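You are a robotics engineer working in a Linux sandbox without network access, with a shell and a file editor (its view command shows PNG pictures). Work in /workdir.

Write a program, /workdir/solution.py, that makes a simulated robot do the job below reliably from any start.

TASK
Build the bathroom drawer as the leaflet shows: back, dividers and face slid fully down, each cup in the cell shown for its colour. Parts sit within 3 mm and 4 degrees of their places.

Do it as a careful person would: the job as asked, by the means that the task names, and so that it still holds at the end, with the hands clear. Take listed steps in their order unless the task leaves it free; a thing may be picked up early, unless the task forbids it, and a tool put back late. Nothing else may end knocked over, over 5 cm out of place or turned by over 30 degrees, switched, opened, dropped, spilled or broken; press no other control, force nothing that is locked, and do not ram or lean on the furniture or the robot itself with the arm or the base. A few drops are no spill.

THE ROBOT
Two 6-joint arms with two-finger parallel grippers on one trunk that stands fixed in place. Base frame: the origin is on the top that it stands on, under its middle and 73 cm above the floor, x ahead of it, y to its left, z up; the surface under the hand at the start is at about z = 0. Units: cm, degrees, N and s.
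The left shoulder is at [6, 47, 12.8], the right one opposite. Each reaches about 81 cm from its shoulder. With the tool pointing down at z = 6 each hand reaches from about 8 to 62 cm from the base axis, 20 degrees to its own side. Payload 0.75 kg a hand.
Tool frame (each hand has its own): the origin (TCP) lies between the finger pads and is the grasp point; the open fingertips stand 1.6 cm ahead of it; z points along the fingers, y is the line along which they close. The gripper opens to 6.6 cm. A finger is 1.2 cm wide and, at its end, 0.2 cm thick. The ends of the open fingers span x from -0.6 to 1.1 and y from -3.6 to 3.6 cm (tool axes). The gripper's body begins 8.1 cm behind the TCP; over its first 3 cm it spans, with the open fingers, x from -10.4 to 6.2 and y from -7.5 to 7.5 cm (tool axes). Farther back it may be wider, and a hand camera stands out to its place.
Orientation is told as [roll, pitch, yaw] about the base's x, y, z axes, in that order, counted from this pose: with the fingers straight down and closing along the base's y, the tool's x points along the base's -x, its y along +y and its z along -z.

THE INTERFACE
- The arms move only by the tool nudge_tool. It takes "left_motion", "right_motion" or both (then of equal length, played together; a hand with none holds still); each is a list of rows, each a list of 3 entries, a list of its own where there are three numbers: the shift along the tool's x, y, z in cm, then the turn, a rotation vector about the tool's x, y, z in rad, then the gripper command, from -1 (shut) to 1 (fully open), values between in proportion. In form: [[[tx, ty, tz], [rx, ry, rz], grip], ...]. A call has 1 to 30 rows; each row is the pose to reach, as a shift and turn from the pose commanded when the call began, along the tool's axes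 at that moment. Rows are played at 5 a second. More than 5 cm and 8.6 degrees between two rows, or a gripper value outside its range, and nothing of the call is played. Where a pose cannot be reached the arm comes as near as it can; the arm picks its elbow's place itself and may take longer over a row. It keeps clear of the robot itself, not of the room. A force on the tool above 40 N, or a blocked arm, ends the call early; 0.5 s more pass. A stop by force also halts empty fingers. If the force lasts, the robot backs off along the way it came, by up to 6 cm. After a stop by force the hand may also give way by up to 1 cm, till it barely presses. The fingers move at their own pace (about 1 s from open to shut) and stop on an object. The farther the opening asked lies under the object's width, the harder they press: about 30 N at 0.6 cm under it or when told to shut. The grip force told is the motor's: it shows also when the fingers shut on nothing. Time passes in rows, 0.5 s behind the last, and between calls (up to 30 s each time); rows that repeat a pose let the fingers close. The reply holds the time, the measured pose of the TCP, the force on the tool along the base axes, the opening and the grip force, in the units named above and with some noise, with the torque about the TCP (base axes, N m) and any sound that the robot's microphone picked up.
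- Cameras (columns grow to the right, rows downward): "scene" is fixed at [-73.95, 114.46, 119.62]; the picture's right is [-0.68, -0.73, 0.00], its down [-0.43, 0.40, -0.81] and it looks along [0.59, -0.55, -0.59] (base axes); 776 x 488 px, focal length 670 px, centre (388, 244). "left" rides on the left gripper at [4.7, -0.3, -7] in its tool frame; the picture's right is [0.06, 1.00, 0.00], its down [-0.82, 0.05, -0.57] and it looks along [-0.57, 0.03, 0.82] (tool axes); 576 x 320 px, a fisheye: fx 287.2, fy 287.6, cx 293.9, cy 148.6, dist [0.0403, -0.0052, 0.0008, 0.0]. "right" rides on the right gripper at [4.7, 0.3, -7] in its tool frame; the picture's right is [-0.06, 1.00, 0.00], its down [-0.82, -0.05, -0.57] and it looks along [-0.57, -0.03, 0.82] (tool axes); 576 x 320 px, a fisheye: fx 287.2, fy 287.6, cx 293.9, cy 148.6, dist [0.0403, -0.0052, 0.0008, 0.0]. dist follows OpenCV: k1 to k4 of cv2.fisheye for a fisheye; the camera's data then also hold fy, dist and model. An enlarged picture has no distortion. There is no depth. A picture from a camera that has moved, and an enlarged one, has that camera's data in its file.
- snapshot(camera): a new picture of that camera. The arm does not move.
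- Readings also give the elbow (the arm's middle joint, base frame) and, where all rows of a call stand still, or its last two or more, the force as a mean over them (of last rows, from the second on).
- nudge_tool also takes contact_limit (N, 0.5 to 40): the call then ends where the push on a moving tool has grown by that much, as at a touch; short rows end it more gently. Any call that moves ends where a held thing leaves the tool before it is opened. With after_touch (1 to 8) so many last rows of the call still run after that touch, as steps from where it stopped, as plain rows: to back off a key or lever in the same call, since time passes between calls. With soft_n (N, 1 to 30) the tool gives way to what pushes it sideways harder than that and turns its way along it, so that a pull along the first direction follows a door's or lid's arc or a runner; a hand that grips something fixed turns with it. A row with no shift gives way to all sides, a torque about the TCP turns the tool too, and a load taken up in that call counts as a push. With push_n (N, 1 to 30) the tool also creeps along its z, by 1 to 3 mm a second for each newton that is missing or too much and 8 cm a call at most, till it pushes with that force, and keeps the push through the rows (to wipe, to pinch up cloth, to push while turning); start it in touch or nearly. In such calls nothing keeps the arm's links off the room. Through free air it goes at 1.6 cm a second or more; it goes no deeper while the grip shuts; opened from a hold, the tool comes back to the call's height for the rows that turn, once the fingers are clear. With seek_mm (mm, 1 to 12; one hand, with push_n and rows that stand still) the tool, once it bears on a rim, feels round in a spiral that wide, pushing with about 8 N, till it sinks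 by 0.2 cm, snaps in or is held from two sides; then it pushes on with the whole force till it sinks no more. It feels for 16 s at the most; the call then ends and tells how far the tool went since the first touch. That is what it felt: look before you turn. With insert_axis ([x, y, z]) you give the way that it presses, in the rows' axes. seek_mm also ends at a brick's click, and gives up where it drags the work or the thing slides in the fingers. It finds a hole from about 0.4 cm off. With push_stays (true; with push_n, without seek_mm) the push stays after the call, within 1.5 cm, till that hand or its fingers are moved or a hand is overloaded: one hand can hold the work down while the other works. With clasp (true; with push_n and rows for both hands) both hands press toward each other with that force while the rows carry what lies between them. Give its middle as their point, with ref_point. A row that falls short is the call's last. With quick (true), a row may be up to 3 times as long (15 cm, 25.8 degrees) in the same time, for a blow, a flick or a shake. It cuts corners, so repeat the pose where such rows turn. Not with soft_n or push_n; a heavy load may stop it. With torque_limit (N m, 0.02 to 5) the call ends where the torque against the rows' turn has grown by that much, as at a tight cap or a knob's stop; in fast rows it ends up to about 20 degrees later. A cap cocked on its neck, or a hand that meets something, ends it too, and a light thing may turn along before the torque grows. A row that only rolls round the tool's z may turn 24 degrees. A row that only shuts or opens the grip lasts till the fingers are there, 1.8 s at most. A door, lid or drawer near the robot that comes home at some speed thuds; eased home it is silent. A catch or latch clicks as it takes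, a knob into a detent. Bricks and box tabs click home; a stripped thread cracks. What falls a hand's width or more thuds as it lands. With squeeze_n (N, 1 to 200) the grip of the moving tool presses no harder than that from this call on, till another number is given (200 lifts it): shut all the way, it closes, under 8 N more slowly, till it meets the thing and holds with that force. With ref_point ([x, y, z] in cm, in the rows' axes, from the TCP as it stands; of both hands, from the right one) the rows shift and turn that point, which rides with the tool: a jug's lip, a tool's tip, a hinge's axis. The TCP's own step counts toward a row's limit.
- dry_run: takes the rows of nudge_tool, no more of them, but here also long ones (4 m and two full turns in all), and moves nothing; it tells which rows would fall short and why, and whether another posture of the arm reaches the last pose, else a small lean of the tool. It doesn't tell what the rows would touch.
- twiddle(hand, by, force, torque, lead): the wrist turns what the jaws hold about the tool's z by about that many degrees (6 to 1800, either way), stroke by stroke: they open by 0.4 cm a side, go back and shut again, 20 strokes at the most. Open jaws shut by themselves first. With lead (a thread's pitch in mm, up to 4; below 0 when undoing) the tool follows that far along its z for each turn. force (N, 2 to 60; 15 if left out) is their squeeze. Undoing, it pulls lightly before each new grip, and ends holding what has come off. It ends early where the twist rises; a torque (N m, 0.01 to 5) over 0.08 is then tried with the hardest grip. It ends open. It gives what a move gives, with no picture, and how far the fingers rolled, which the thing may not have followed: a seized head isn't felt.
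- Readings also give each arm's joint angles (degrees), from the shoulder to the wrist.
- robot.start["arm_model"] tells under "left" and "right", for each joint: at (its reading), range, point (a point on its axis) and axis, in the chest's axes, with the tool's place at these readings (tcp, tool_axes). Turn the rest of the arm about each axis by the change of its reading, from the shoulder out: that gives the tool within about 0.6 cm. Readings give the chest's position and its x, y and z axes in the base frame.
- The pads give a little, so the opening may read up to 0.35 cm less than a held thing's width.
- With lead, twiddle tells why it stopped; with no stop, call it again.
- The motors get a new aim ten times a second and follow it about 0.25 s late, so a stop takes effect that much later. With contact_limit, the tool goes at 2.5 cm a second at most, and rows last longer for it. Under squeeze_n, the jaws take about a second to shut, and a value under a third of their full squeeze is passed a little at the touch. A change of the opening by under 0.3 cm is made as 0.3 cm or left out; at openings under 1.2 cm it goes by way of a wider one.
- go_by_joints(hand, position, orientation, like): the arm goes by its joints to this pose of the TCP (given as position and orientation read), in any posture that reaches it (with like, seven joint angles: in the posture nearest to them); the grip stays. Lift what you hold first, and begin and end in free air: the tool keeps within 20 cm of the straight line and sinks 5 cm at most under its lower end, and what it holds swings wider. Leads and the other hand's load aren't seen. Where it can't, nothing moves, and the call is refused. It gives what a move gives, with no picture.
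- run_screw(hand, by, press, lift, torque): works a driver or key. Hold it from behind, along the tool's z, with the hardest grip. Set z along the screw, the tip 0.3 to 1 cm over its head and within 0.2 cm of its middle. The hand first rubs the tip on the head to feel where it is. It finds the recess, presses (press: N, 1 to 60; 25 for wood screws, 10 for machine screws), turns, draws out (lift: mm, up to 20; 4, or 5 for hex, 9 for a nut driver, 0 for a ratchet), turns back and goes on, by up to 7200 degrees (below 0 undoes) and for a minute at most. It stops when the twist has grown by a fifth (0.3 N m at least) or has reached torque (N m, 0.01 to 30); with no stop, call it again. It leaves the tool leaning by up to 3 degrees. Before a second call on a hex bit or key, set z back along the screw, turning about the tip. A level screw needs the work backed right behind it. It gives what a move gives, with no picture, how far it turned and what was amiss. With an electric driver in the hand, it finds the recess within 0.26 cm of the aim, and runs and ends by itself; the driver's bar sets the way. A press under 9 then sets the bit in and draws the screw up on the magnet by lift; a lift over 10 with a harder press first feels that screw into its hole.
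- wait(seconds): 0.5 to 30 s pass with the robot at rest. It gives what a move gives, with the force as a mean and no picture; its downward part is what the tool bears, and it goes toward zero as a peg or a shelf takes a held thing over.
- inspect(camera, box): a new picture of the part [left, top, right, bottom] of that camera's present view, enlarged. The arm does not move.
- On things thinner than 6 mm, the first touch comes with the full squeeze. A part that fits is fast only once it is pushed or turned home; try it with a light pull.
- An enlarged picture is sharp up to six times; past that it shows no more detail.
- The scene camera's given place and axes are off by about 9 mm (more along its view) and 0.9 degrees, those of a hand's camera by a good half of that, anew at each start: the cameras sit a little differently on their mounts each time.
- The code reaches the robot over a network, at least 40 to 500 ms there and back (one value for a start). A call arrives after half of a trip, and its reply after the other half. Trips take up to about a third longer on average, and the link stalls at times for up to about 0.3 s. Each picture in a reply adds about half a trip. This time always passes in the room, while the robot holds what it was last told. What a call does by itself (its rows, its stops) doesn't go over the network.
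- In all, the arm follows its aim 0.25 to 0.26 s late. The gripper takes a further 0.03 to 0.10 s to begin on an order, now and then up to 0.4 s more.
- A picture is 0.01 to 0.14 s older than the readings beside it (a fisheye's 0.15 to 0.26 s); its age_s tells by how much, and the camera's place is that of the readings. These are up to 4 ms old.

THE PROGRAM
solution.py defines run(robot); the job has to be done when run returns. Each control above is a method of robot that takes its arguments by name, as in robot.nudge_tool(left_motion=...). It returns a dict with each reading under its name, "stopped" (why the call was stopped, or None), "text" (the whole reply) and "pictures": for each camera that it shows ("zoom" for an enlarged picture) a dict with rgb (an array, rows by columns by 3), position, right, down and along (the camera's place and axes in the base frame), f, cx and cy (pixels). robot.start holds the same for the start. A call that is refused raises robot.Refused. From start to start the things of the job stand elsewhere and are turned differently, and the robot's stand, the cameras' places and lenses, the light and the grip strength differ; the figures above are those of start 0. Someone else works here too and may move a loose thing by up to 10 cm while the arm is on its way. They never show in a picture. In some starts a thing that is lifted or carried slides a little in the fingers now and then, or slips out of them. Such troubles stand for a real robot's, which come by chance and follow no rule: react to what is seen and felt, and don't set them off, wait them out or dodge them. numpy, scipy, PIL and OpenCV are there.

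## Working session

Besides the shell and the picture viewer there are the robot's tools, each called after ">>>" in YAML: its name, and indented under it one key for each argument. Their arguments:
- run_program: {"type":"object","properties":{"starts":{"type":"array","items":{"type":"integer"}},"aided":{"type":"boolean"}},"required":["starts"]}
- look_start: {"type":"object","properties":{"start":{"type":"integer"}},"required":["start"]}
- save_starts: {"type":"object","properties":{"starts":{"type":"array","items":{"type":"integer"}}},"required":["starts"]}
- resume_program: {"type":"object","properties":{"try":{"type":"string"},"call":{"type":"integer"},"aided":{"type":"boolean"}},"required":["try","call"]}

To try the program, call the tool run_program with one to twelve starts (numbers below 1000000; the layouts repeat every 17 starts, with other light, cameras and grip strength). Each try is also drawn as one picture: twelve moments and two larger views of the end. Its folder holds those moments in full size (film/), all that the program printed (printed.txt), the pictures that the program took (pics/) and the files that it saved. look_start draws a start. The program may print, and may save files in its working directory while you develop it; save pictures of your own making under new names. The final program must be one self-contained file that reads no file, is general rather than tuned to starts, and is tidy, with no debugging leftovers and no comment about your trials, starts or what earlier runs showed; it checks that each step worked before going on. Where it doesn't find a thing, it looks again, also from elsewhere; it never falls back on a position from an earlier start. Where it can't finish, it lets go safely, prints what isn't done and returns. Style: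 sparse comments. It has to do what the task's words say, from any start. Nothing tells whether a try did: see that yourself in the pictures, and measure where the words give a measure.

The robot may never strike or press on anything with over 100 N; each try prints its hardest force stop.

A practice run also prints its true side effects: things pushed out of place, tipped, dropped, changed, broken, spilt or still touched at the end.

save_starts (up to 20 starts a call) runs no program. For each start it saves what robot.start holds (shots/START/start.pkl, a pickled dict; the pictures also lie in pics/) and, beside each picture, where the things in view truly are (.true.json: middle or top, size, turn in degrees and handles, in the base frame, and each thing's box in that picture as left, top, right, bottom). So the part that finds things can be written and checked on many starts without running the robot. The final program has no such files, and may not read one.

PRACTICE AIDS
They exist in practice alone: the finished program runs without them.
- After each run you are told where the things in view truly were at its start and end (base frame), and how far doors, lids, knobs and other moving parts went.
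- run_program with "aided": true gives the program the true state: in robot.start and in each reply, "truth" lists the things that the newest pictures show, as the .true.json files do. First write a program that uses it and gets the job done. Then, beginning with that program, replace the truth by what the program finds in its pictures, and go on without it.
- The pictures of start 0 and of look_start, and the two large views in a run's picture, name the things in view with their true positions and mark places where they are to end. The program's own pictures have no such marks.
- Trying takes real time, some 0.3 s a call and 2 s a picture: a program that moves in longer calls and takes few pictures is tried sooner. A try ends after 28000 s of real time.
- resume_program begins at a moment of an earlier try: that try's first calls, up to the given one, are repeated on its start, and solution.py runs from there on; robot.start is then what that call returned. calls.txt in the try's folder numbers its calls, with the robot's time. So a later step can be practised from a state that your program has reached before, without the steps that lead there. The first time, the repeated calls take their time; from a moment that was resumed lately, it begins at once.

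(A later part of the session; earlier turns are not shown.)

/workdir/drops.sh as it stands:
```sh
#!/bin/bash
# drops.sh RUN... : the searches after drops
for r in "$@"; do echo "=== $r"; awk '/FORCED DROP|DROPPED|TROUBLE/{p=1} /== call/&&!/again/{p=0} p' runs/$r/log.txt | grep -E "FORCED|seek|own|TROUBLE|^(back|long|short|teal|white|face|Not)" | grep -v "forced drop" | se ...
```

View /workdir/colours036.png

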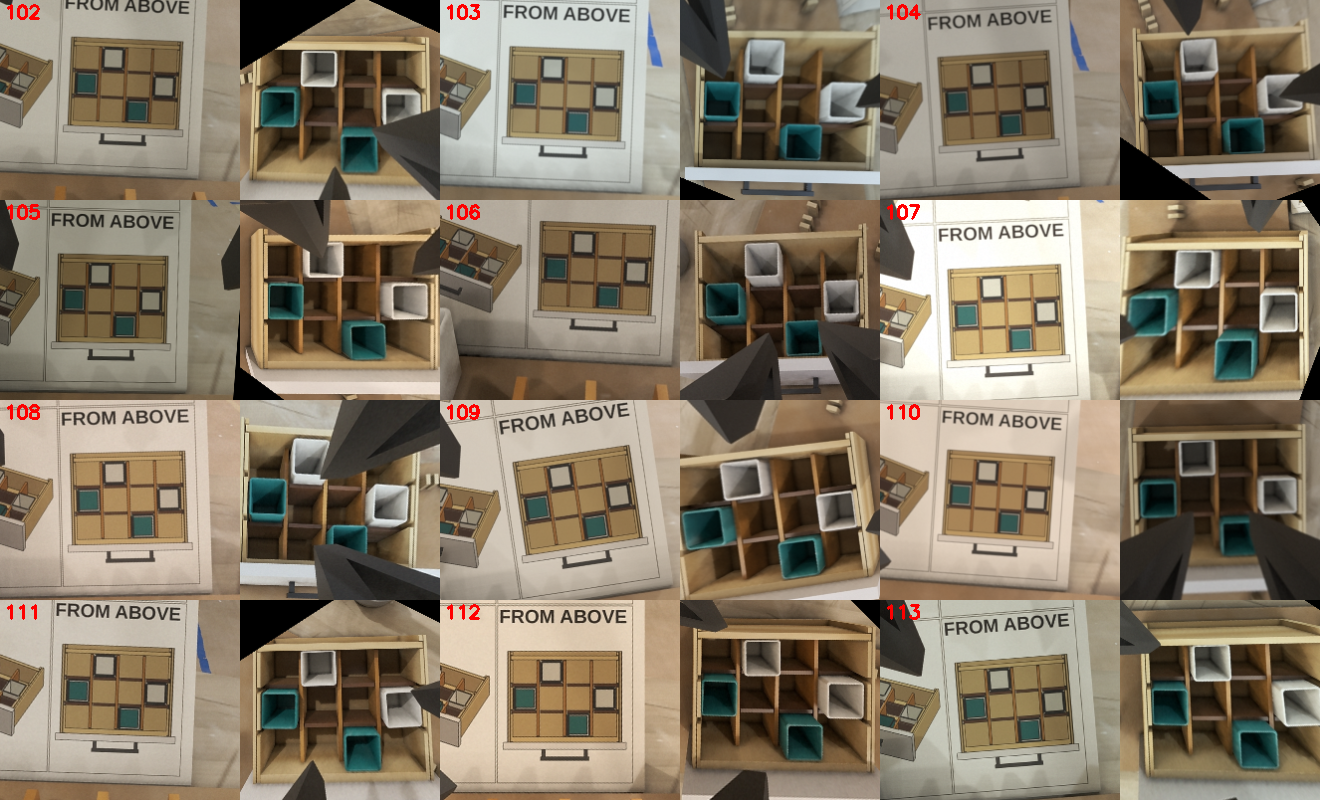

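```bash
cd /workdir && cat > margins.py <<'EOF'
import numpy as np
from scipy.optimize import least_squares
def report(E):
    allc=[]
    for s,(sh,b,L,S,C,f) in E.items():
        def loc(p,x):
            a=np.radians(x[2]); return np.array([[np.cos(a),np.sin(a)],[-np.sin(a),np.cos(a)]])@(np.array(p[:2])-x[:2])
        P={'b':[(0,9.15)],'f':[(0,-12.1)],'L':[(0,2.95),(0,-3.1)],'S':[(x,-.075) for x in(-6.05,0,6.05)],
           'C':[((c-1.5)*6.05,-.075+(r-1)*6.05) for c in range(4) for r in range(3)]}
        def off(p,k,x):
            d=loc(p,x)-np.array(P[k]); return d[np.argmin(np.hypot(*d.T))]
        parts=[(b,'b'),(f,'f')]+[(p,'L') for p in L]+[(p,'S') for p in S]
        def res(x):
            return np.r_[(x[:2]-sh[:2])/.03,(x[2]-sh[2])/.3,np.concatenate([off(p,k,x)/.055 for p,k in parts])]
        x=least_squares(res,np.array(sh,float)).x
        ang=lambda p:abs((p[2]-x[2]+45)%90-45)
        cs=[off(p,'C',x) for p in C]; allc+=cs
        print(s,'panels max %.1f mm %.1f deg |'%(max(10*np.hypot(*off(p,k,x)) for p,k in parts),max(ang(p) for p,k in parts)),
              'cups mm',*['%.1f(%+.1f,%+.1f)'%(10*np.hypot(*c),*(10*c)) for c in cs],'max %.1f deg'%max(map(ang,C)))
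    r=10*np.hypot(*np.array(allc).T); print('cups: mean %.2f, sorted top'%r.mean(),np.sort(r)[::-1][:10].round(1))
if __name__=='__main__':
    import io,contextlib
    with contextlib.redirect_stdout(io.StringIO()): from measure036 import E
    report(E)
EOF
python margins.py; grep -h -A14 "cup [0-9.]* \[" runs/028_start9[01]/log.txt | grep -v "^--" | cut -c1-220 | head -70
```

```text
102 panels max 1.0 mm 0.0 deg | cups mm 1.1(+0.7,+0.9) 1.6(+0.8,+1.3) 1.3(-1.1,-0.6) 1.6(-1.1,+1.1) max 2.0 deg
103 panels max 0.5 mm 1.1 deg | cups mm 1.4(-1.2,+0.6) 0.6(+0.2,+0.6) 1.3(-1.1,+0.7) 0.9(-0.9,+0.3) max 1.1 deg
104 panels max 0.7 mm 0.0 deg | cups mm 0.6(+0.6,-0.1) 1.4(-1.3,+0.4) 0.3(+0.3,-0.0) 1.8(+1.5,-0.9) max 1.0 deg
105 panels max 0.6 mm 0.4 deg | cups mm 0.4(-0.3,-0.2) 0.5(-0.5,-0.2) 1.7(-1.7,+0.3) 0.5(-0.3,-0.4) max 2.4 deg
106 panels max 0.6 mm 0.6 deg | cups mm 2.1(+2.1,+0.5) 1.1(-0.7,-0.8) 2.1(+2.1,-0.4) 2.2(+1.8,+1.2) max 0.6 deg
107 panels max 0.6 mm 0.0 deg | cups mm 1.7(+0.9,-1.4) 0.6(+0.3,-0.5) 2.3(-2.2,-0.9) 1.7(-1.6,+0.3) max 1.0 deg
108 panels max 0.8 mm 0.5 deg | cups mm 1.3(+1.3,+0.4) 0.6(-0.3,-0.5) 2.5(+1.5,-2.0) 0.6(+0.6,+0.1) max 1.5 deg
109 panels max 0.9 mm 0.6 deg | cups mm 1.6(+1.6,-0.1) 1.5(+0.8,-1.3) 2.3(-1.7,-1.6) 1.4(+0.9,-1.1) max 0.4 deg
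110 panels max 0.6 mm 0.2 deg | cups mm 1.7(+1.4,+1.0) 1.1(-0.3,+1.1) 1.6(-0.3,+1.6) 0.9(-0.9,-0.2) max 1.2 deg
111 panels max 0.6 mm 0.8 deg | cups mm 0.6(-0.4,-0.4) 1.7(-1.7,+0.3) 0.5(-0.1,-0.5) 0.4(+0.2,+0.3) max 1.8 deg
112 panels max 0.7 mm 0.1 deg | cups mm 1.4(+1.2,-0.8) 1.1(+0.6,-0.9) 1.2(-1.1,+0.5) 0.9(-0.8,+0.4) max 1.1 deg
113 panels max 0.8 mm 0.7 deg | cups mm 2.3(-1.6,+1.7) 0.8(-0.8,-0.1) 1.1(+0.5,+1.0) 1.3(-0.3,-1.2) max 2.7 deg
cups: mean 1.28, sorted top [2.5 2.3 2.3 2.3 2.2 2.1 2.1 1.8 1.7 1.7]
teal cup 1.1 [('left', [0.2, 0.0, 5.9], 12)] 
  #68 refit cup 0.55
    settle [-0.4 0.8 -0.4mm 0.0 -0.1 0.3d] [ 0.08 -0.27  0.06 -0.04  0.01  0.13]
    settle [0.2 0.6 -0.5mm 0.1 -0.1 0.1d] [ 0.11 -0.2   0.02 -0.01  0.02  0.09]
  gripped 5.1 5.15 [-0.2 0.8 -0.7mm 0.0 -0.2 0.2d] [-0.5  0.7 -0.8]
  #69 measure 0.85 0.90 0.80 (+0.05) 0.73 shell [0.0 -0.4 0.0mm 0.0 0.0 0.0d] slid [-1.5 -0.8 -0.2mm 0.9 0.5 0.1d] at [5.6 7.9 88.1mm -0.9 0.8 -0.2d]
    settle [1.0 0.3 -3.4mm 0.1 0.0 0.1d] [ 0.06 -0.03 -0.04 -0.1  -0.15  0.09]
    settle [0.3 -0.5 2.3mm 0.2 0.0 0.0d] [ 0.04 -0.05 -0.16 -0.07  0.2   0.09]
  #70 measure 0.83 0.89 0.78 (+0.05) 0.75 shell [0.0 0.2 0.0mm 0.0 -0.0 0.0d] slid [0.2 0.0 -0.2mm 0.4 -0.1 0.2d] at [-1.1 -1.1 46.1mm -0.6 -0.0 -0.1d]
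    settle [-1.5 0.9 1.5mm -0.2 -0.4 0.0d] [ 0.06 -0.01 -0.35 -0.04  0.13  0.09]
    settle [0.8 -0.1 -0.7mm 0.0 -0.0 0.0d] [ 0.05 -0.05 -0.12 -0.02  0.04  0.07]
  #71 measure 0.83 0.89 0.76 (+0.05) 0.76 shell [-0.0 0.1 0.0mm 0.0 0.0 0.0d] slid [-0.2 0.2 0.2mm -0.1 0.1 0.0d] at [-0.9 -0.1 49.0mm -0.1 0.1 -0.0d]
    settle(ease) [0.4 1.8 -1.2mm -0.3 -0.2 0.2d] [-0.13  0.01  0.25 -0.01 -0.59  0.08]
  #72 measure 0.83 0.90 0.77 (+0.05) 0.76 shell [0.0 -0.1 0.0mm 0.0 -0.0 -0.0d] slid [0.1 -0.0 0.1mm -0.1 -0.0 -0.1d] at [-0.2 1.8 38.8mm 0.3 -0.2 -0.3d]
  GATE 4.5 0 3.86 3.9 [-3.3  3.5 -1.5]
teal cup 1.8 [('left', [0.0, 0.2, 5.9], 12)] 
  #76 refit cup 0.48
    settle [0.3 0.2 -1.2mm 0.0 -0.3 0.2d] [ 0.    0.15 -0.01  0.05  0.01  0.04]
    settle [-0.8 -0.4 0.4mm 0.1 0.1 0.2d] [0.03 0.04 0.02 0.03 0.05 0.18]
    settle [0.3 -0.2 0.5mm -0.0 0.1 0.0d] [ 0.03 -0.12 -0.02  0.06  0.08  0.08]
  gripped 5.1 5.15 [0.2 0.1 0.6mm -0.0 0.1 0.0d] [ 0.3 -0.8  0.5]
  #77 measure 0.78 0.81 0.76 (+0.05) 0.75 shell [-0.6 0.0 0.0mm 0.0 0.0 -0.2d] slid [-1.1 -1.7 0.3mm 1.0 -0.3 0.0d] at [1.2 -8.1 88.2mm 0.4 -1.0 0.7d]
    settle [0.8 0.7 0.2mm -0.1 0.1 -0.1d] [ 0.03 -0.08 -0.05  0.06  0.13  0.02]
    settle [-0.8 -0.3 0.3mm 0.1 -0.1 0.1d] [ 0.02 -0.09 -0.06  0.05  0.09  0.04]
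  #78 measure 0.83 0.89 0.79 (+0.05) 0.74 shell [0.0 0.4 0.0mm 0.0 0.0 0.0d] slid [0.2 0.1 -0.1mm -0.3 0.6 -0.1d] at [-0.1 0.3 47.8mm -0.4 0.1 -0.0d]
    settle(ease) [-1.7 -1.1 0.1mm 0.3 -0.1 -0.0d] [-0.14  0.12 -0.25  0.03 -0.18 -0.19]
  #79 measure 0.85 0.92 0.80 (+0.06) 0.72 shell [-0.1 -0.1 0.0mm 0.0 0.0 -0.0d] slid [-0.0 0.1 -0.2mm -1.0 0.1 -0.3d] at [0.3 1.7 37.0mm 0.1 0.8 0.3d]
  GATE 4.5 0 3.66 3.74 [-0.9  1.1 -1.3]
    settle(ease) [1.3 1.4 -1.7mm -0.4 0.1 0.1d] [ 0.09  0.07  0.29 -0.16  0.04  0.33]
  #80 measure 0.80 0.89 0.77 (+0.05) 0.72 shell [0.1 0.1 0.0mm 0.0 0.0 0.0d] slid [0.2 -0.1 -0.6mm 0.3 0.4 -0.0d] at [-1.1 -1.4 9.3mm -0.5 0.0 -0.1d]
white cup 0.9 [('left', [0.0, 0.0, 6.0], 0)] 
  #83 refit cup 0.87
    settle [1.1 -0.6 -0.5mm -0.1 0.0 0.0d] [-0.01 -0.03 -0.03  0.09 -0.13  0.05]
    settle [-0.6 -0.4 0.4mm 0.0 -0.2 0.1d] [-0.02 -0.04 -0.05  0.08 -0.04  0.06]
    settle [-0.4 -0.2 -0.4mm -0.0 -0.0 -0.0d] [-0.05 -0.01 -0.11  0.05  0.07  0.05]
  gripped 5.1 5.15 [-0.5 -0.1 -0.5mm -0.0 -0.1 -0.2d] [-0.3 -0.3  0.3]
  #84 measure 0.75 0.79 0.72 (+0.05) 0.73 shell [0.6 -0.7 0.0mm 0.0 0.0 0.1d] slid [-0.2 0.5 0.3mm 0.0 -0.3 0.1d] at [-5.9 -8.7 88.2mm 0.1 0.4 -0.1d]
    settle [-0.6 0.3 1.1mm 0.2 0.2 -0.2d] [ 0.04 -0.05 -0.05  0.02 -0.04  0.11]
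    settle [-0.7 0.3 0.2mm 0.0 -0.1 -0.2d] [ 0.05 -0.07 -0.03 -0.   -0.02  0.09]
  #85 measure 0.75 0.82 0.69 (+0.05) 0.74 shell [-0.6 -0.0 0.0mm 0.0 0.0 -0.1d] slid [0.0 -0.2 -0.1mm 0.3 -0.1 0.2d] at [-0.9 0.1 48.0mm 0.3 0.2 0.1d]
    settle(ease) [-0.9 -1.1 -0.2mm 0.1 0.1 0.1d] [-0.19 -0.02  0.07  0.01 -0.13 -0.11]
  #86 measure 0.76 0.62 0.88 (+0.05) 0.74 shell [-0.4 0.0 -0.0mm 0.0 0.0 -0.1d] slid [0.3 -0.5 -0.7mm -0.4 -0.2 -0.0d] at [-0.8 1.0 37.8mm -0.4 0.2 0.0d]
  GATE 4.5 0 3.76 3.81 [ 0.5 -1.  -0.5]
    settle(ease) [0.2 -0.3 -1.4mm -0.2 -0.0 0.1d] [-0.06  0.25 -0.09  0.14 -0.02 -0.06]
  #87 measure 0.82 0.92 0.74 (+0.05) 0.74 shell [0.5 -0.1 0.0mm 0.0 0.0 0.1d] slid [-0.8 0.5 1.1mm 0.2 -0.8 0.0d] at [-1.4 -0.1 7.3mm -0.0 0.9 -0.2d]
white cup 1.2 [('left', [0.0, 0.2, 5.9], 12)] 
  #90 refit cup 0.55
    settle [-0.4 -0.8 -0.7mm 0.2 -0.1 -0.2d] [ 0.02 -0.13  0.06 -0.15 -0.    0.18]
    settle [-0.3 0.8 -0.6mm -0.1 -0.1 -0.2d] [ 0.01 -0.1   0.02 -0.12  0.02  0.12]
  gripped 5.1 5.15 [0.1 0.3 -0.6mm 0.1 -0.1 -0.1d] [0.9 0.5 0.6]
  #91 measure 0.83 0.90 0.77 (+0.05) 0.69 shell [-0.5 0.1 0.0mm 0.0 -0.0 0.0d] slid [1.4 -1.1 1.0mm 0.2 -0.1 0.1d] at [-0.2 7.5 88.1mm 0.3 -0.5 -0.4d]
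    settle [0.1 -0.1 2.3mm -0.1 0.1 0.1d] [-0.05 -0.13 -0.23 -0.05  0.32  0.04]
    settle [1.6 -0.2 -2.1mm -0.1 0.2 -0.2d] [-0.04 -0.13  0.01 -0.03  0.25  0.02]
  #92 measure 0.85 0.91 0.81 (+0.05) 0.75 shell [0.2 0.5 0.0mm 0.0 -0.0 0.0d] slid [0.3 -0.2 -0.2mm -0.1 -0.0 0.0d] at [-0.2 -1.3 50.7mm -0.2 0.2 0.1d]
    settle [-1.4 -0.7 -1.2mm 0.2 -0.1 0.1d] [-0.05  0.   -0.25 -0.02  0.22  0.03]
    settle [-0.6 -0.7 1.1mm 0.4 -0.2 0.0d] [-0.06 -0.04 -0.22  0.01  0.05  0.03]
  #93 measure 0.84 0.88 0.81 (+0.05) 0.75 shell [-0.2 0.0 0.0mm 0.0 -0.0 -0.0d] slid [-0.2 0.0 0.0mm 0.0 0.1 -0.1d] at [0.9 0.4 47.1mm 0.1 -0.3 0.1d]
    settle(ease) [1.8 2.4 -3.2mm -0.5 0.4 -0.1d] [-0.07 -0.02  0.66 -0.07 -0.03 -0.04]
  #94 measure 0.86 0.91 0.83 (+0.05) 0.75 shell [-0.6 -0.4 0.0mm 0.0 0.0 0.2d] slid [-1.0 0.0 -0.3mm -0.0 -0.1 -0.2d] at [-2.8 -1.4 40.5mm -0.3 0.6 -0.1d]
  GATE 4.5 0 4.01 4.09 [ 1.4 -1.9  0.5]
teal cup 1.2 [('right', [-0.0, -0.2, 5.9], 12)] 
  #63 refit cup 0.55
    settle [0.8 -1.2 0.4mm -0.1 0.0 -0.1d] [ 0.15  0.05 -0.14 -0.06  0.14  0.18]
    settle [-1.1 -0.2 1.3mm -0.0 -0.4 0.1d] [ 0.14  0.03 -0.16  0.02  0.11  0.08]
    settle [0.0 -0.3 0.5mm 0.1 0.0 -0.1d] [ 0.05  0.05 -0.22  0.04  0.17  0.03]
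  gripped 5.09 5.15 [0.1 -0.2 0.3mm 0.1 0.1 -0.1d] [ 0.4  3.  -0.6]
  #64 measure 0.83 0.80 0.86 (+0.05) 0.77 shell [-0.0 0.0 -0.0mm -0.0 0.0 -0.0d] slid [1.3 -0.2 -0.2mm -0.4 -0.1 -0.2d] at [-0.7 -9.7 84.0mm -0.8 0.2 0.4d]
    settle [0.5 -1.1 -1.6mm 0.1 -0.1 -0.1d] [ 0.04 -0.05 -0.08 -0.03 -0.2   0.13]
    settle [1.9 1.3 -2.2mm -0.5 0.5 0.0d] [ 0.03 -0.01 -0.05  0.    0.05  0.11]
  #65 measure 0.89 0.95 0.85 (+0.05) 0.76 shell [-0.2 0.1 -0.0mm -0.0 0.0 -0.0d] slid [-0.1 -0.1 0.0mm -0.2 -0.1 0.0d] at [1.2 1.1 50.4mm 0.3 -0.5 -0.1d]
```

```bash
cd /workdir && cat runs/036_start1*/calls.txt | awk '{$1="";$2="";$3="";print}' | sort | uniq -c; grep -n '"wait"' solution.py; sed -n '/    def call(self/,/    def tool/p;/    def set_grip/,/    def to_fisheye/p;/    def picture/,/^def pose_error/p' solution.py; for s in $(seq 102 113); do cmp -s solution.py runs/036_start$s/solution.py && echo -n "$s same; "; done
```

```text
   1780    dry_run
     28    go_by_joints
   2213    inspect
   3859    nudge_tool
   2233    wait
927:        self.call("wait", seconds=0.5)
2302:        self.left.call("wait", seconds=1.0)
    def call(self, control, **arguments):
        reply = getattr(self.robot, control)(**arguments)
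        for arm in (self, self.other):
            arm.note(reply)
            if arm.held:
                arm.held.T = arm.tool @ arm.in_hand
        return reply

    @property
    def tool(self):
    def set_grip(self, opening, squeeze=200):
        rows = 2 + int(abs(opening - self.width) / 1.5)
        self.opening = opening
        self.play([self.aim] * rows, squeeze_n=squeeze)

    def to_fisheye(self, C):
    def picture(self, points=None):
        """An enlarged picture round the given world points, or a wide one."""
        self.call("wait", seconds=0.5)
        uv, least = np.array([[-0.8, -0.4], [0.8, -0.3]]), 0.2
        if points is not None:
            C = apply(inv(self.tool @ self.linkage.mount), points)
            uv = np.clip(C[:, :2] / np.maximum(C[:, 2:], 1), [-1, -1.1], [1, 0.6])
            least = np.clip(9 / C[:, 2].mean(), 0.2, 0.8)
        middle = np.maximum((uv.min(0) + uv.max(0)) / 2, [-1, -0.42])
        half = max(np.abs(uv - middle).max() + 0.06, least)
        strip = self.to_fisheye(np.array([[middle[0] + s * half, middle[1], 1] for s in (-1, 0, 1)]))
        box = np.clip([strip.min(0) - [0, 12], strip.max(0) + [0, 12]], 0, [576, 320]).astype(int).ravel().tolist()
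        view = View(self.robot.inspect(camera=self.side, box=box)["pictures"]["zoom"])
        view.arm, view.q = self, self.joints_at(view.read @ inv(self.linkage.given_mount), self.q)
        view.T = self.linkage.fk(view.q) @ self.linkage.mount
        view.blocked, view.others = self.finger_mask(view), arm_things(self.other)
        return view


def pose_error(A, B):
102 same; 103 same; 104 same; 105 same; 106 same; 107 same; 108 same; 109 same; 110 same; 111 same; 112 same; 113 same; 
```

```bash
cd /workdir && for s in $(seq 102 113); do echo "$s: $(awk '{if(prev=="wait" && $4!="inspect" && $4!="snapshot") printf "%s@%ss ", n, t; prev=$4; n=$1; t=$2}' runs/036_start$s/calls.txt)"; done; ./drops.sh 028 2>/dev/null | cut -c1-200 | head -30; grep -c TROUBLE runs/028_start*/log.txt
```

```text
102: 741@1799.7s 
103: 617@1395.4s 919@2054.6s 
104: 73@238.7s 332@878.5s 363@982.4s 683@1442.3s 963@1981.9s 
105: 788@1784.2s 
106: 752@1565.2s 
107: 881@1819.2s 
108: 781@2003.2s 
109: 785@1643.3s 
110: 359@711.5s 529@1124.8s 959@2078.6s 
111: 741@1759.7s 
112: 841@1746.2s 
113: 147@436.3s 949@2113.5s 
=== 028
runs/028_start100/log.txt:0
runs/028_start101/log.txt:0
runs/028_start85/log.txt:0
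runs/028_start86/log.txt:0
runs/028_start88/log.txt:0
runs/028_start90/log.txt:0
runs/028_start91/log.txt:1
runs/028_start95/log.txt:4
runs/028_start96/log.txt:3
runs/028_start97/log.txt:1
runs/028_start98/log.txt:0
runs/028_start99/log.txt:0
```

```bash
cd /workdir && cat > around.py <<'EOF'
import sys, glob, cv2, numpy as np
def strip(run,s,call,before=4,after=4):
    d=f'runs/{run}_start{s}'
    L=[l.split() for l in open(d+'/calls.txt')]
    ins=[(int(l[0]),l[1]) for l in L if l[3]=='inspect']
    zs=sorted(glob.glob(d+'/pics/*_zoom.png'), key=lambda p:int(p.split('/')[-1].split('_')[0]))
    assert len(zs)==len(ins),(len(zs),len(ins))
    k=sum(c<call for c,_ in ins); out=[]
    for i in range(k-before,k+after):
        t=cv2.resize(cv2.imread(zs[i]),(230,230),interpolation=cv2.INTER_AREA)
        cv2.putText(t,f'{s} c{ins[i][0]} {float(ins[i][1]):.0f}s',(3,14),0,.45,(0,0,255) if i>=k else (0,255,0),1); out.append(t)
    print(s,call,' '.join(l[3][:4] for l in L[call-9:call+8] if l[3]!='dry_run'))
    return np.hstack(out)
if __name__=='__main__':
    ev=[(103,617),(104,73),(104,332),(104,363),(104,683),(110,359),(110,529),(113,147)]
    R=[strip('036',*e,3,4) for e in ev]
    cv2.imwrite('around_a.png',np.vstack(R[:4])); cv2.imwrite('around_b.png',np.vstack(R[4:]))
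EOF
python around.py
```

```text
103 617 insp nudg nudg nudg nudg nudg nudg nudg wait nudg go_b nudg wait insp nudg nudg wait
104 73 nudg nudg wait insp nudg nudg wait insp wait nudg wait insp nudg nudg wait insp nudg
104 332 wait insp nudg nudg nudg nudg nudg nudg wait nudg go_b nudg wait insp nudg nudg nudg
104 363 wait insp nudg nudg nudg nudg nudg nudg wait nudg go_b nudg nudg wait insp nudg wait
104 683 wait insp nudg nudg nudg nudg nudg nudg wait nudg go_b nudg wait insp nudg wait insp
110 359 nudg nudg nudg nudg wait insp wait insp wait nudg nudg nudg wait insp wait insp nudg
110 529 nudg nudg nudg nudg wait insp wait insp wait nudg nudg wait insp wait insp nudg wait
113 147 insp wait insp nudg wait insp wait insp wait nudg nudg nudg nudg nudg wait insp wait
```

View /workdir/around_a.png

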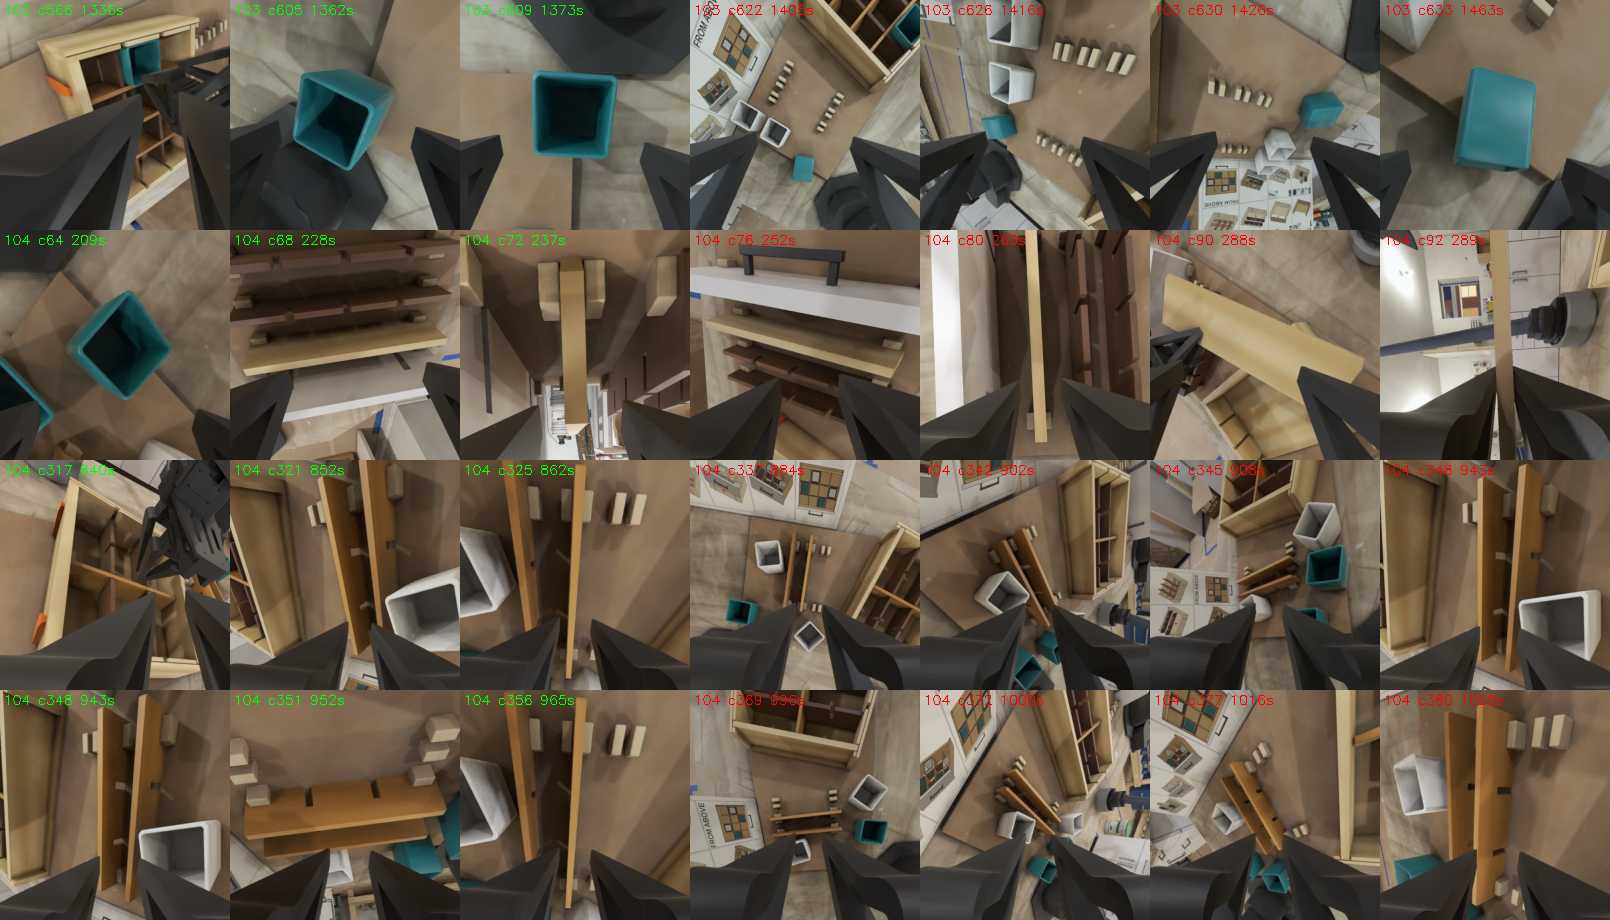

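View /workdir/around_b.png

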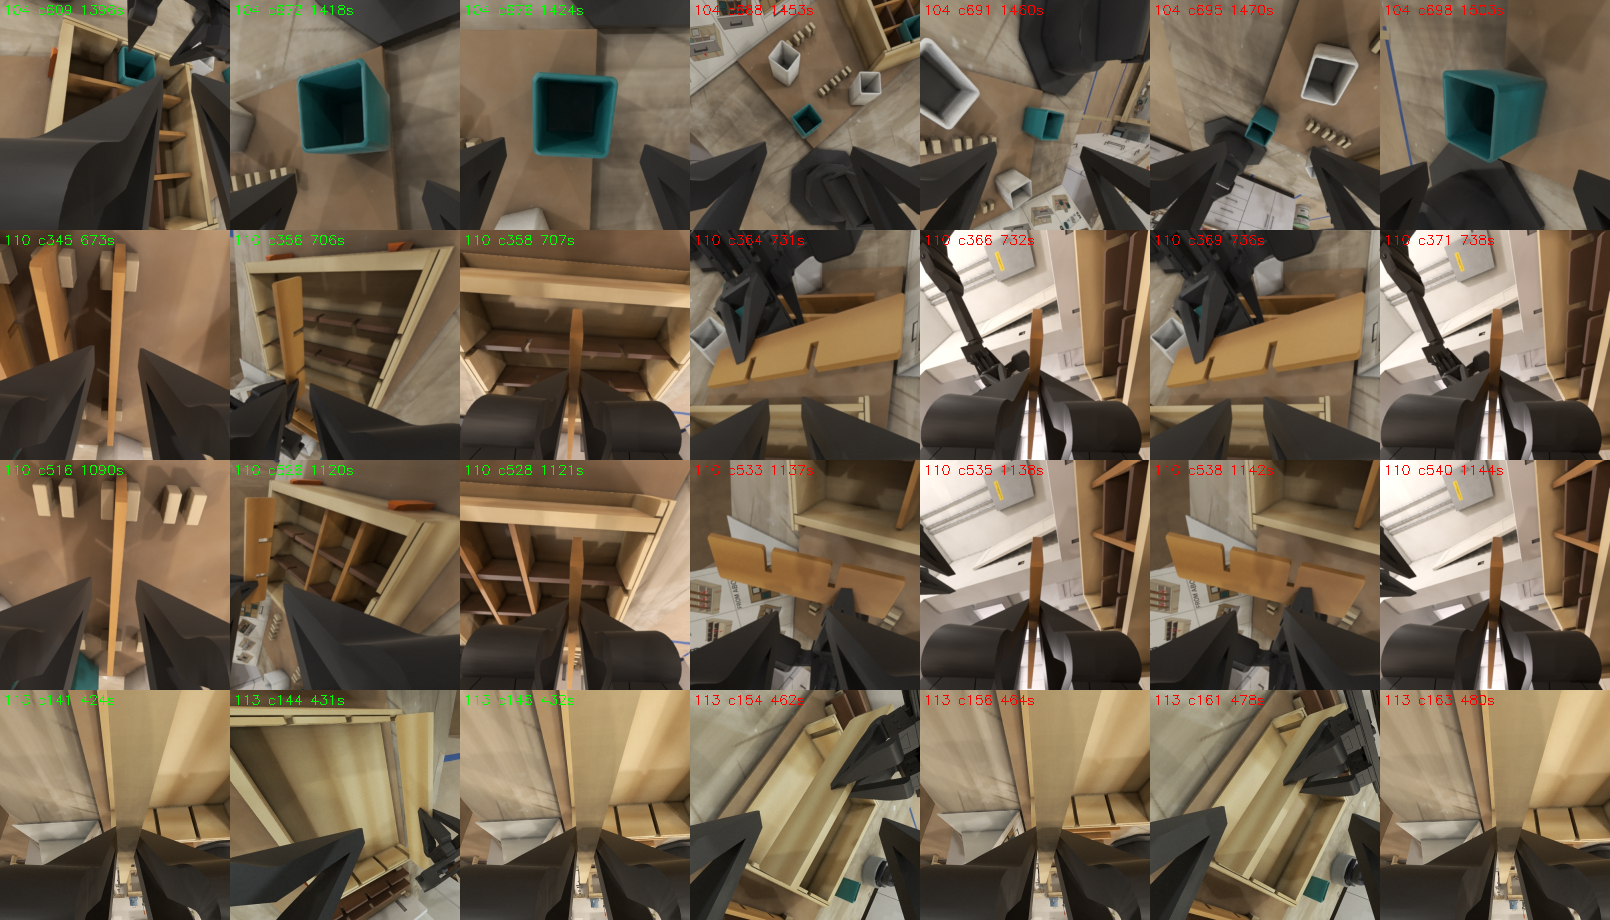

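```bash
cd /workdir && cmp solution.py final_a.py && cat > solution.py <<'EOF'
def run(robot):
    print("\n".join(l for l in robot.start["text"].splitlines() if not any(k in l for k in ("joint", "elbow", "chest", "moment"))))
    print("stopped:", robot.start["stopped"])
EOF
sed -n '324,333p;355,364p;675,684p' runs/036_start104/calls.txt | tr '\n' ';'; echo; sed -n '608,618p' runs/036_start103/calls.txt | tr '\n' ';'
```

```text
324 861.6 s wait;325 861.7 s inspect;326 863.8 s nudge_tool;327 867.4 s nudge_tool;328 869.8 s nudge_tool;329 873.4 s nudge_tool;330 875.0 s nudge_tool;331 876.8 s nudge_tool;332 878.5 s wait;333 880.1 s nudge_tool;355 965.1 s wait;356 965.2 s inspect;357 967.3 s nudge_tool;358 970.9 s nudge_tool;359 973.3 s nudge_tool;360 976.9 s nudge_tool;361 978.5 s nudge_tool;362 980.8 s nudge_tool;363 982.4 s wait;364 984.0 s nudge_tool;675 1423.4 s wait;676 1423.5 s inspect;677 1425.5 s nudge_tool;678 1429.1 s nudge_tool;679 1431.5 s nudge_tool;680 1435.1 s nudge_tool;681 1437.7 s nudge_tool;682 1440.7 s nudge_tool;683 1442.3 s wait;684 1444.7 s nudge_tool;
608 1372.4 s wait;609 1372.6 s inspect;610 1374.7 s nudge_tool;611 1378.4 s nudge_tool;612 1380.8 s nudge_tool;613 1384.5 s nudge_tool;614 1387.2 s nudge_tool;615 1390.9 s nudge_tool;616 1393.7 s nudge_tool;617 1395.4 s wait;618 1398.1 s nudge_tool;
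```

>>> resume_program:
  try: "036_start104"
  call: 331

```text
start 104: the program ran to its end; ended at 877 s after 0 calls; force stops 0; side effects: none; picture: runs/037_start104/film.png
truly, at the start (base frame, cm): drawer shell middle [30.6, 3.6, 4.7], turned -18.0 degrees; drawer back middle [31.5, -24.8, 4.4], turned 0.0 degrees; long divider middle [31.5, -16.0, 3.5], turned 0.0 degrees; long divider middle [31.5, -20.3, 3.5], turned 0.0 degrees; short divider middle [33.5, 23.0, 3.5], turned 0.0 degrees; short divider middle [33.5, 27.0, 3.5], turned 0.0 degrees; short divider middle [33.5, 31.0, 3.5], turned 0.0 degrees; square cup middle [18.4, 32.2, 4.3], turned 79.0 degrees; square cup middle [36.0, 35.7, 4.3], turned 14.0 degrees; square cup middle [19.3, 24.1, 4.3], turned 51.0 degrees; square cup middle [22.6, 40.8, 4.3], turned -94.0 degrees; bathroom drawer face middle [31.5, -31.3, 6.0], turned 0.0 degrees; drawer kit board middle [31.5, 4.0, 1.4], turned -90.0 degrees; leaflet middle [56.8, 42.0, 13.3], turned -90.0 degrees
truly, at the end (base frame, cm): drawer shell middle [30.6, 3.5, 4.7], turned -18.0 degrees; drawer back middle [33.5, 12.3, 5.0], turned -18.0 degrees; long divider middle [31.6, 6.3, 4.1], turned -18.0 degrees; long divider middle [29.7, 0.6, 4.1], turned -18.0 degrees; short divider middle [30.7, 3.5, 4.1], turned 72.0 degrees; short divider middle [33.5, 27.0, 3.5], turned 0.0 degrees; short divider middle [33.5, 31.0, 3.5], turned 0.0 degrees; square cup middle [18.4, 32.2, 4.3], turned 79.0 degrees; square cup middle [36.0, 35.7, 4.3], turned 14.0 degrees; square cup middle [19.3, 24.1, 4.3], turned 51.0 degrees; square cup middle [22.6, 40.8, 4.3], turned -94.0 degrees; bathroom drawer face middle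 [31.5, -31.3, 6.0], turned 0.0 degrees; drawer kit board middle [31.5, 4.0, 1.4], turned -90.0 degrees; leaflet middle [56.8, 42.0, 13.3], turned -90.0 degrees
clock: 876.8
left_position: [33.29, 27.01, 8.7]
left_orientation: [1.5, 0.3, -177.1]
left_contact_force: [0.7, 0.3, -2.1]
left_grip_width: 0.0
left_gripper_force: 22.6
right_position: [20.36, -38.89, 29.84]
right_orientation: [-5.2, 0.6, 40.9]
right_contact_force: [0.1, 1.1, -0.1]
right_grip_width: 1.43
right_gripper_force: 0.0
stopped in row 7 (left hand): the held thing left the tool; the commanded pose is now the measured one
stopped: stopped in row 7 (left hand): the held thing left the tool; the commanded pose is now the measured one
```

>>> resume_program:
  try: "036_start104"
  call: 362

```text
start 104: the program ran to its end; ended at 984 s after 0 calls; force stops 0; side effects: dr short1 is still touched; picture: runs/038_start104/film.png
truly, at the start (base frame, cm): drawer shell middle [30.6, 3.6, 4.7], turned -18.0 degrees; drawer back middle [31.5, -24.8, 4.4], turned 0.0 degrees; long divider middle [31.5, -16.0, 3.5], turned 0.0 degrees; long divider middle [31.5, -20.3, 3.5], turned 0.0 degrees; short divider middle [33.5, 23.0, 3.5], turned 0.0 degrees; short divider middle [33.5, 27.0, 3.5], turned 0.0 degrees; short divider middle [33.5, 31.0, 3.5], turned 0.0 degrees; square cup middle [18.4, 32.2, 4.3], turned 79.0 degrees; square cup middle [36.0, 35.7, 4.3], turned 14.0 degrees; square cup middle [19.3, 24.1, 4.3], turned 51.0 degrees; square cup middle [22.6, 40.8, 4.3], turned -94.0 degrees; bathroom drawer face middle [31.5, -31.3, 6.0], turned 0.0 degrees; drawer kit board middle [31.5, 4.0, 1.4], turned -90.0 degrees; leaflet middle [56.8, 42.0, 13.3], turned -90.0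 degrees
truly, at the end (base frame, cm): drawer shell middle [30.6, 3.5, 4.7], turned -18.0 degrees; drawer back middle [33.5, 12.3, 5.0], turned -18.0 degrees; long divider middle [31.6, 6.3, 4.1], turned -18.0 degrees; long divider middle [29.7, 0.6, 4.1], turned -18.0 degrees; short divider middle [30.7, 3.5, 4.1], turned 72.0 degrees; short divider middle [34.0, 27.2, 14.2], turned 0.0 degrees; short divider middle [33.5, 31.0, 3.5], turned 0.0 degrees; square cup middle [18.4, 32.2, 4.3], turned 79.0 degrees; square cup middle [36.0, 35.7, 4.3], turned 14.0 degrees; square cup middle [19.3, 24.1, 4.3], turned 51.0 degrees; square cup middle [22.6, 40.8, 4.3], turned -94.0 degrees; bathroom drawer face middle [31.5, -31.3, 6.0], turned 0.0 degrees; drawer kit board middle [31.5, 4.0, 1.4], turned -90.0 degrees; leaflet middle [56.8, 42.0, 13.3], turned -90.0 degrees
clock: 984.1
left_position: [33.54, 27.16, 14.59]
left_orientation: [0.9, -0.1, -176.7]
left_contact_force: [1.0, 0.5, -2.4]
left_grip_width: 0.48
left_gripper_force: 30.1
right_position: [20.34, -38.9, 29.86]
right_orientation: [-5.2, 0.5, 41.0]
right_contact_force: [-0.1, 0.9, -0.2]
right_grip_width: 1.43
right_gripper_force: 0.0
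stopped: None
```

>>> resume_program:
  try: "036_start104"
  call: 682

```text
start 104: the program ran to its end; ended at 1445 s after 0 calls; force stops 0; side effects: dr cup3 is still touched; picture: runs/039_start104/film.png
truly, at the start (base frame, cm): drawer shell middle [30.6, 3.6, 4.7], turned -18.0 degrees; drawer back middle [31.5, -24.8, 4.4], turned 0.0 degrees; long divider middle [31.5, -16.0, 3.5], turned 0.0 degrees; long divider middle [31.5, -20.3, 3.5], turned 0.0 degrees; short divider middle [33.5, 23.0, 3.5], turned 0.0 degrees; short divider middle [33.5, 27.0, 3.5], turned 0.0 degrees; short divider middle [33.5, 31.0, 3.5], turned 0.0 degrees; square cup middle [18.4, 32.2, 4.3], turned 79.0 degrees; square cup middle [36.0, 35.7, 4.3], turned 14.0 degrees; square cup middle [19.3, 24.1, 4.3], turned 51.0 degrees; square cup middle [22.6, 40.8, 4.3], turned -94.0 degrees; bathroom drawer face middle [31.5, -31.3, 6.0], turned 0.0 degrees; drawer kit board middle [31.5, 4.0, 1.4], turned -90.0 degrees; leaflet middle [56.8, 42.0, 13.3], turned -90.0 degrees
truly, at the end (base frame, cm): drawer shell middle [30.6, 3.6, 4.7], turned -18.0 degrees; drawer back middle [33.5, 12.3, 5.0], turned -18.0 degrees; long divider middle [31.6, 6.4, 4.1], turned -18.0 degrees; long divider middle [29.7, 0.7, 4.1], turned -18.0 degrees; short divider middle [30.7, 3.5, 4.1], turned 72.0 degrees; short divider middle [33.9, 24.7, 3.1], turned 1.0 degrees; short divider middle [37.0, 1.5, 6.3], turned -107.0 degrees; square cup middle [23.0, 6.1, 4.9], turned -20.0 degrees; square cup middle [36.0, 35.7, 4.3], turned 14.0 degrees; square cup middle [19.3, 24.1, 4.3], turned 51.0 degrees; square cup middle [22.4, 40.9, 14.3], turned -93.0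 degrees; bathroom drawer face middle [31.5, -31.3, 6.0], turned 0.0 degrees; leaflet middle [56.8, 42.0, 13.3], turned -90.0 degrees; drawer kit board middle [31.5, 4.0, 1.4], turned -90.0 degrees
clock: 1445.1
left_position: [22.7, 40.79, 17.3]
left_orientation: [-0.5, 10.5, 0.0]
left_contact_force: [0.7, 0.0, -2.4]
left_grip_width: 5.13
left_gripper_force: 10.8
right_position: [20.43, -38.85, 29.93]
right_orientation: [-5.0, 0.9, 40.5]
right_contact_force: [0.2, 1.2, 0.0]
right_grip_width: 1.43
right_gripper_force: 0.0
stopped: None
```

>>> resume_program:
  try: "036_start103"
  call: 616

```text
start 103: the program ran to its end; ended at 1394 s after 0 calls; force stops 0; side effects: none; picture: runs/040_start103/film.png
truly, at the start (base frame, cm): drawer shell middle [30.1, 4.5, 4.7], turned -11.0 degrees; drawer back middle [31.5, -24.8, 4.4], turned 0.0 degrees; long divider middle [31.5, -16.0, 3.5], turned 0.0 degrees; long divider middle [31.5, -20.3, 3.5], turned 0.0 degrees; short divider middle [33.5, 23.0, 3.5], turned 0.0 degrees; short divider middle [33.5, 27.0, 3.5], turned 0.0 degrees; short divider middle [33.5, 31.0, 3.5], turned 0.0 degrees; square cup middle [19.6, 42.9, 4.3], turned 88.0 degrees; square cup middle [35.3, 38.5, 4.3], turned -90.0 degrees; square cup middle [42.9, 38.5, 4.3], turned -90.0 degrees; square cup middle [17.0, 24.5, 4.3], turned 39.0 degrees; bathroom drawer face middle [31.6, -41.3, 2.0], turned -10.0 degrees; leaflet middle [56.8, 42.0, 13.3], turned -90.0 degrees; drawer kit board middle [31.5, 4.0, 1.4], turned -90.0 degrees
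truly, at the end (base frame, cm): drawer shell middle [30.2, 4.4, 4.7], turned -11.0 degrees; drawer back middle [31.9, 13.4, 5.0], turned -11.0 degrees; long divider middle [30.8, 7.3, 4.1], turned -11.0 degrees; long divider middle [29.6, 1.3, 4.1], turned -11.0 degrees; short divider middle [30.2, 4.3, 4.1], turned 79.0 degrees; short divider middle [24.3, 5.5, 4.1], turned 79.0 degrees; short divider middle [36.2, 3.2, 4.1], turned 79.0 degrees; square cup middle [24.8, 42.9, 3.7], turned 113.0 degrees; square cup middle [35.3, 38.5, 4.3], turned -90.0 degrees; square cup middle [42.9, 38.5, 4.3], turned -90.0 degrees; square cup middle [21.2, 6.1, 4.9], turned -12.0 degrees; bathroom drawer face middle [31.6, -41.3, 2.0], turned -10.0 degrees; leaflet middle [56.8, 42.0, 13.3], turned -90.0 degrees; drawer kit board middle [31.5, 4.0, 1.4], turned -90.0 degrees
clock: 1393.7
left_position: [29.87, 32.86, 20.51]
left_orientation: [1.9, 5.7, 22.1]
left_contact_force: [0.8, -0.8, 0.6]
left_grip_width: 2.01
left_gripper_force: 0.1
right_position: [20.17, -38.25, 30.34]
right_orientation: [-0.8, -0.8, 37.7]
right_contact_force: [-0.1, 0.6, 0.5]
right_grip_width: 1.4
right_gripper_force: 0.2
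heard: thud
stopped in row 8 (left hand): the held thing left the tool; the commanded pose is now the measured one
stopped: stopped in row 8 (left hand): the held thing left the tool; the commanded pose is now the measured one
```

```bash
cd /workdir && cp final_a.py solution.py && cmp solution.py runs/036_start113/solution.py && echo "final program restored"
```

```text
final program restored
```

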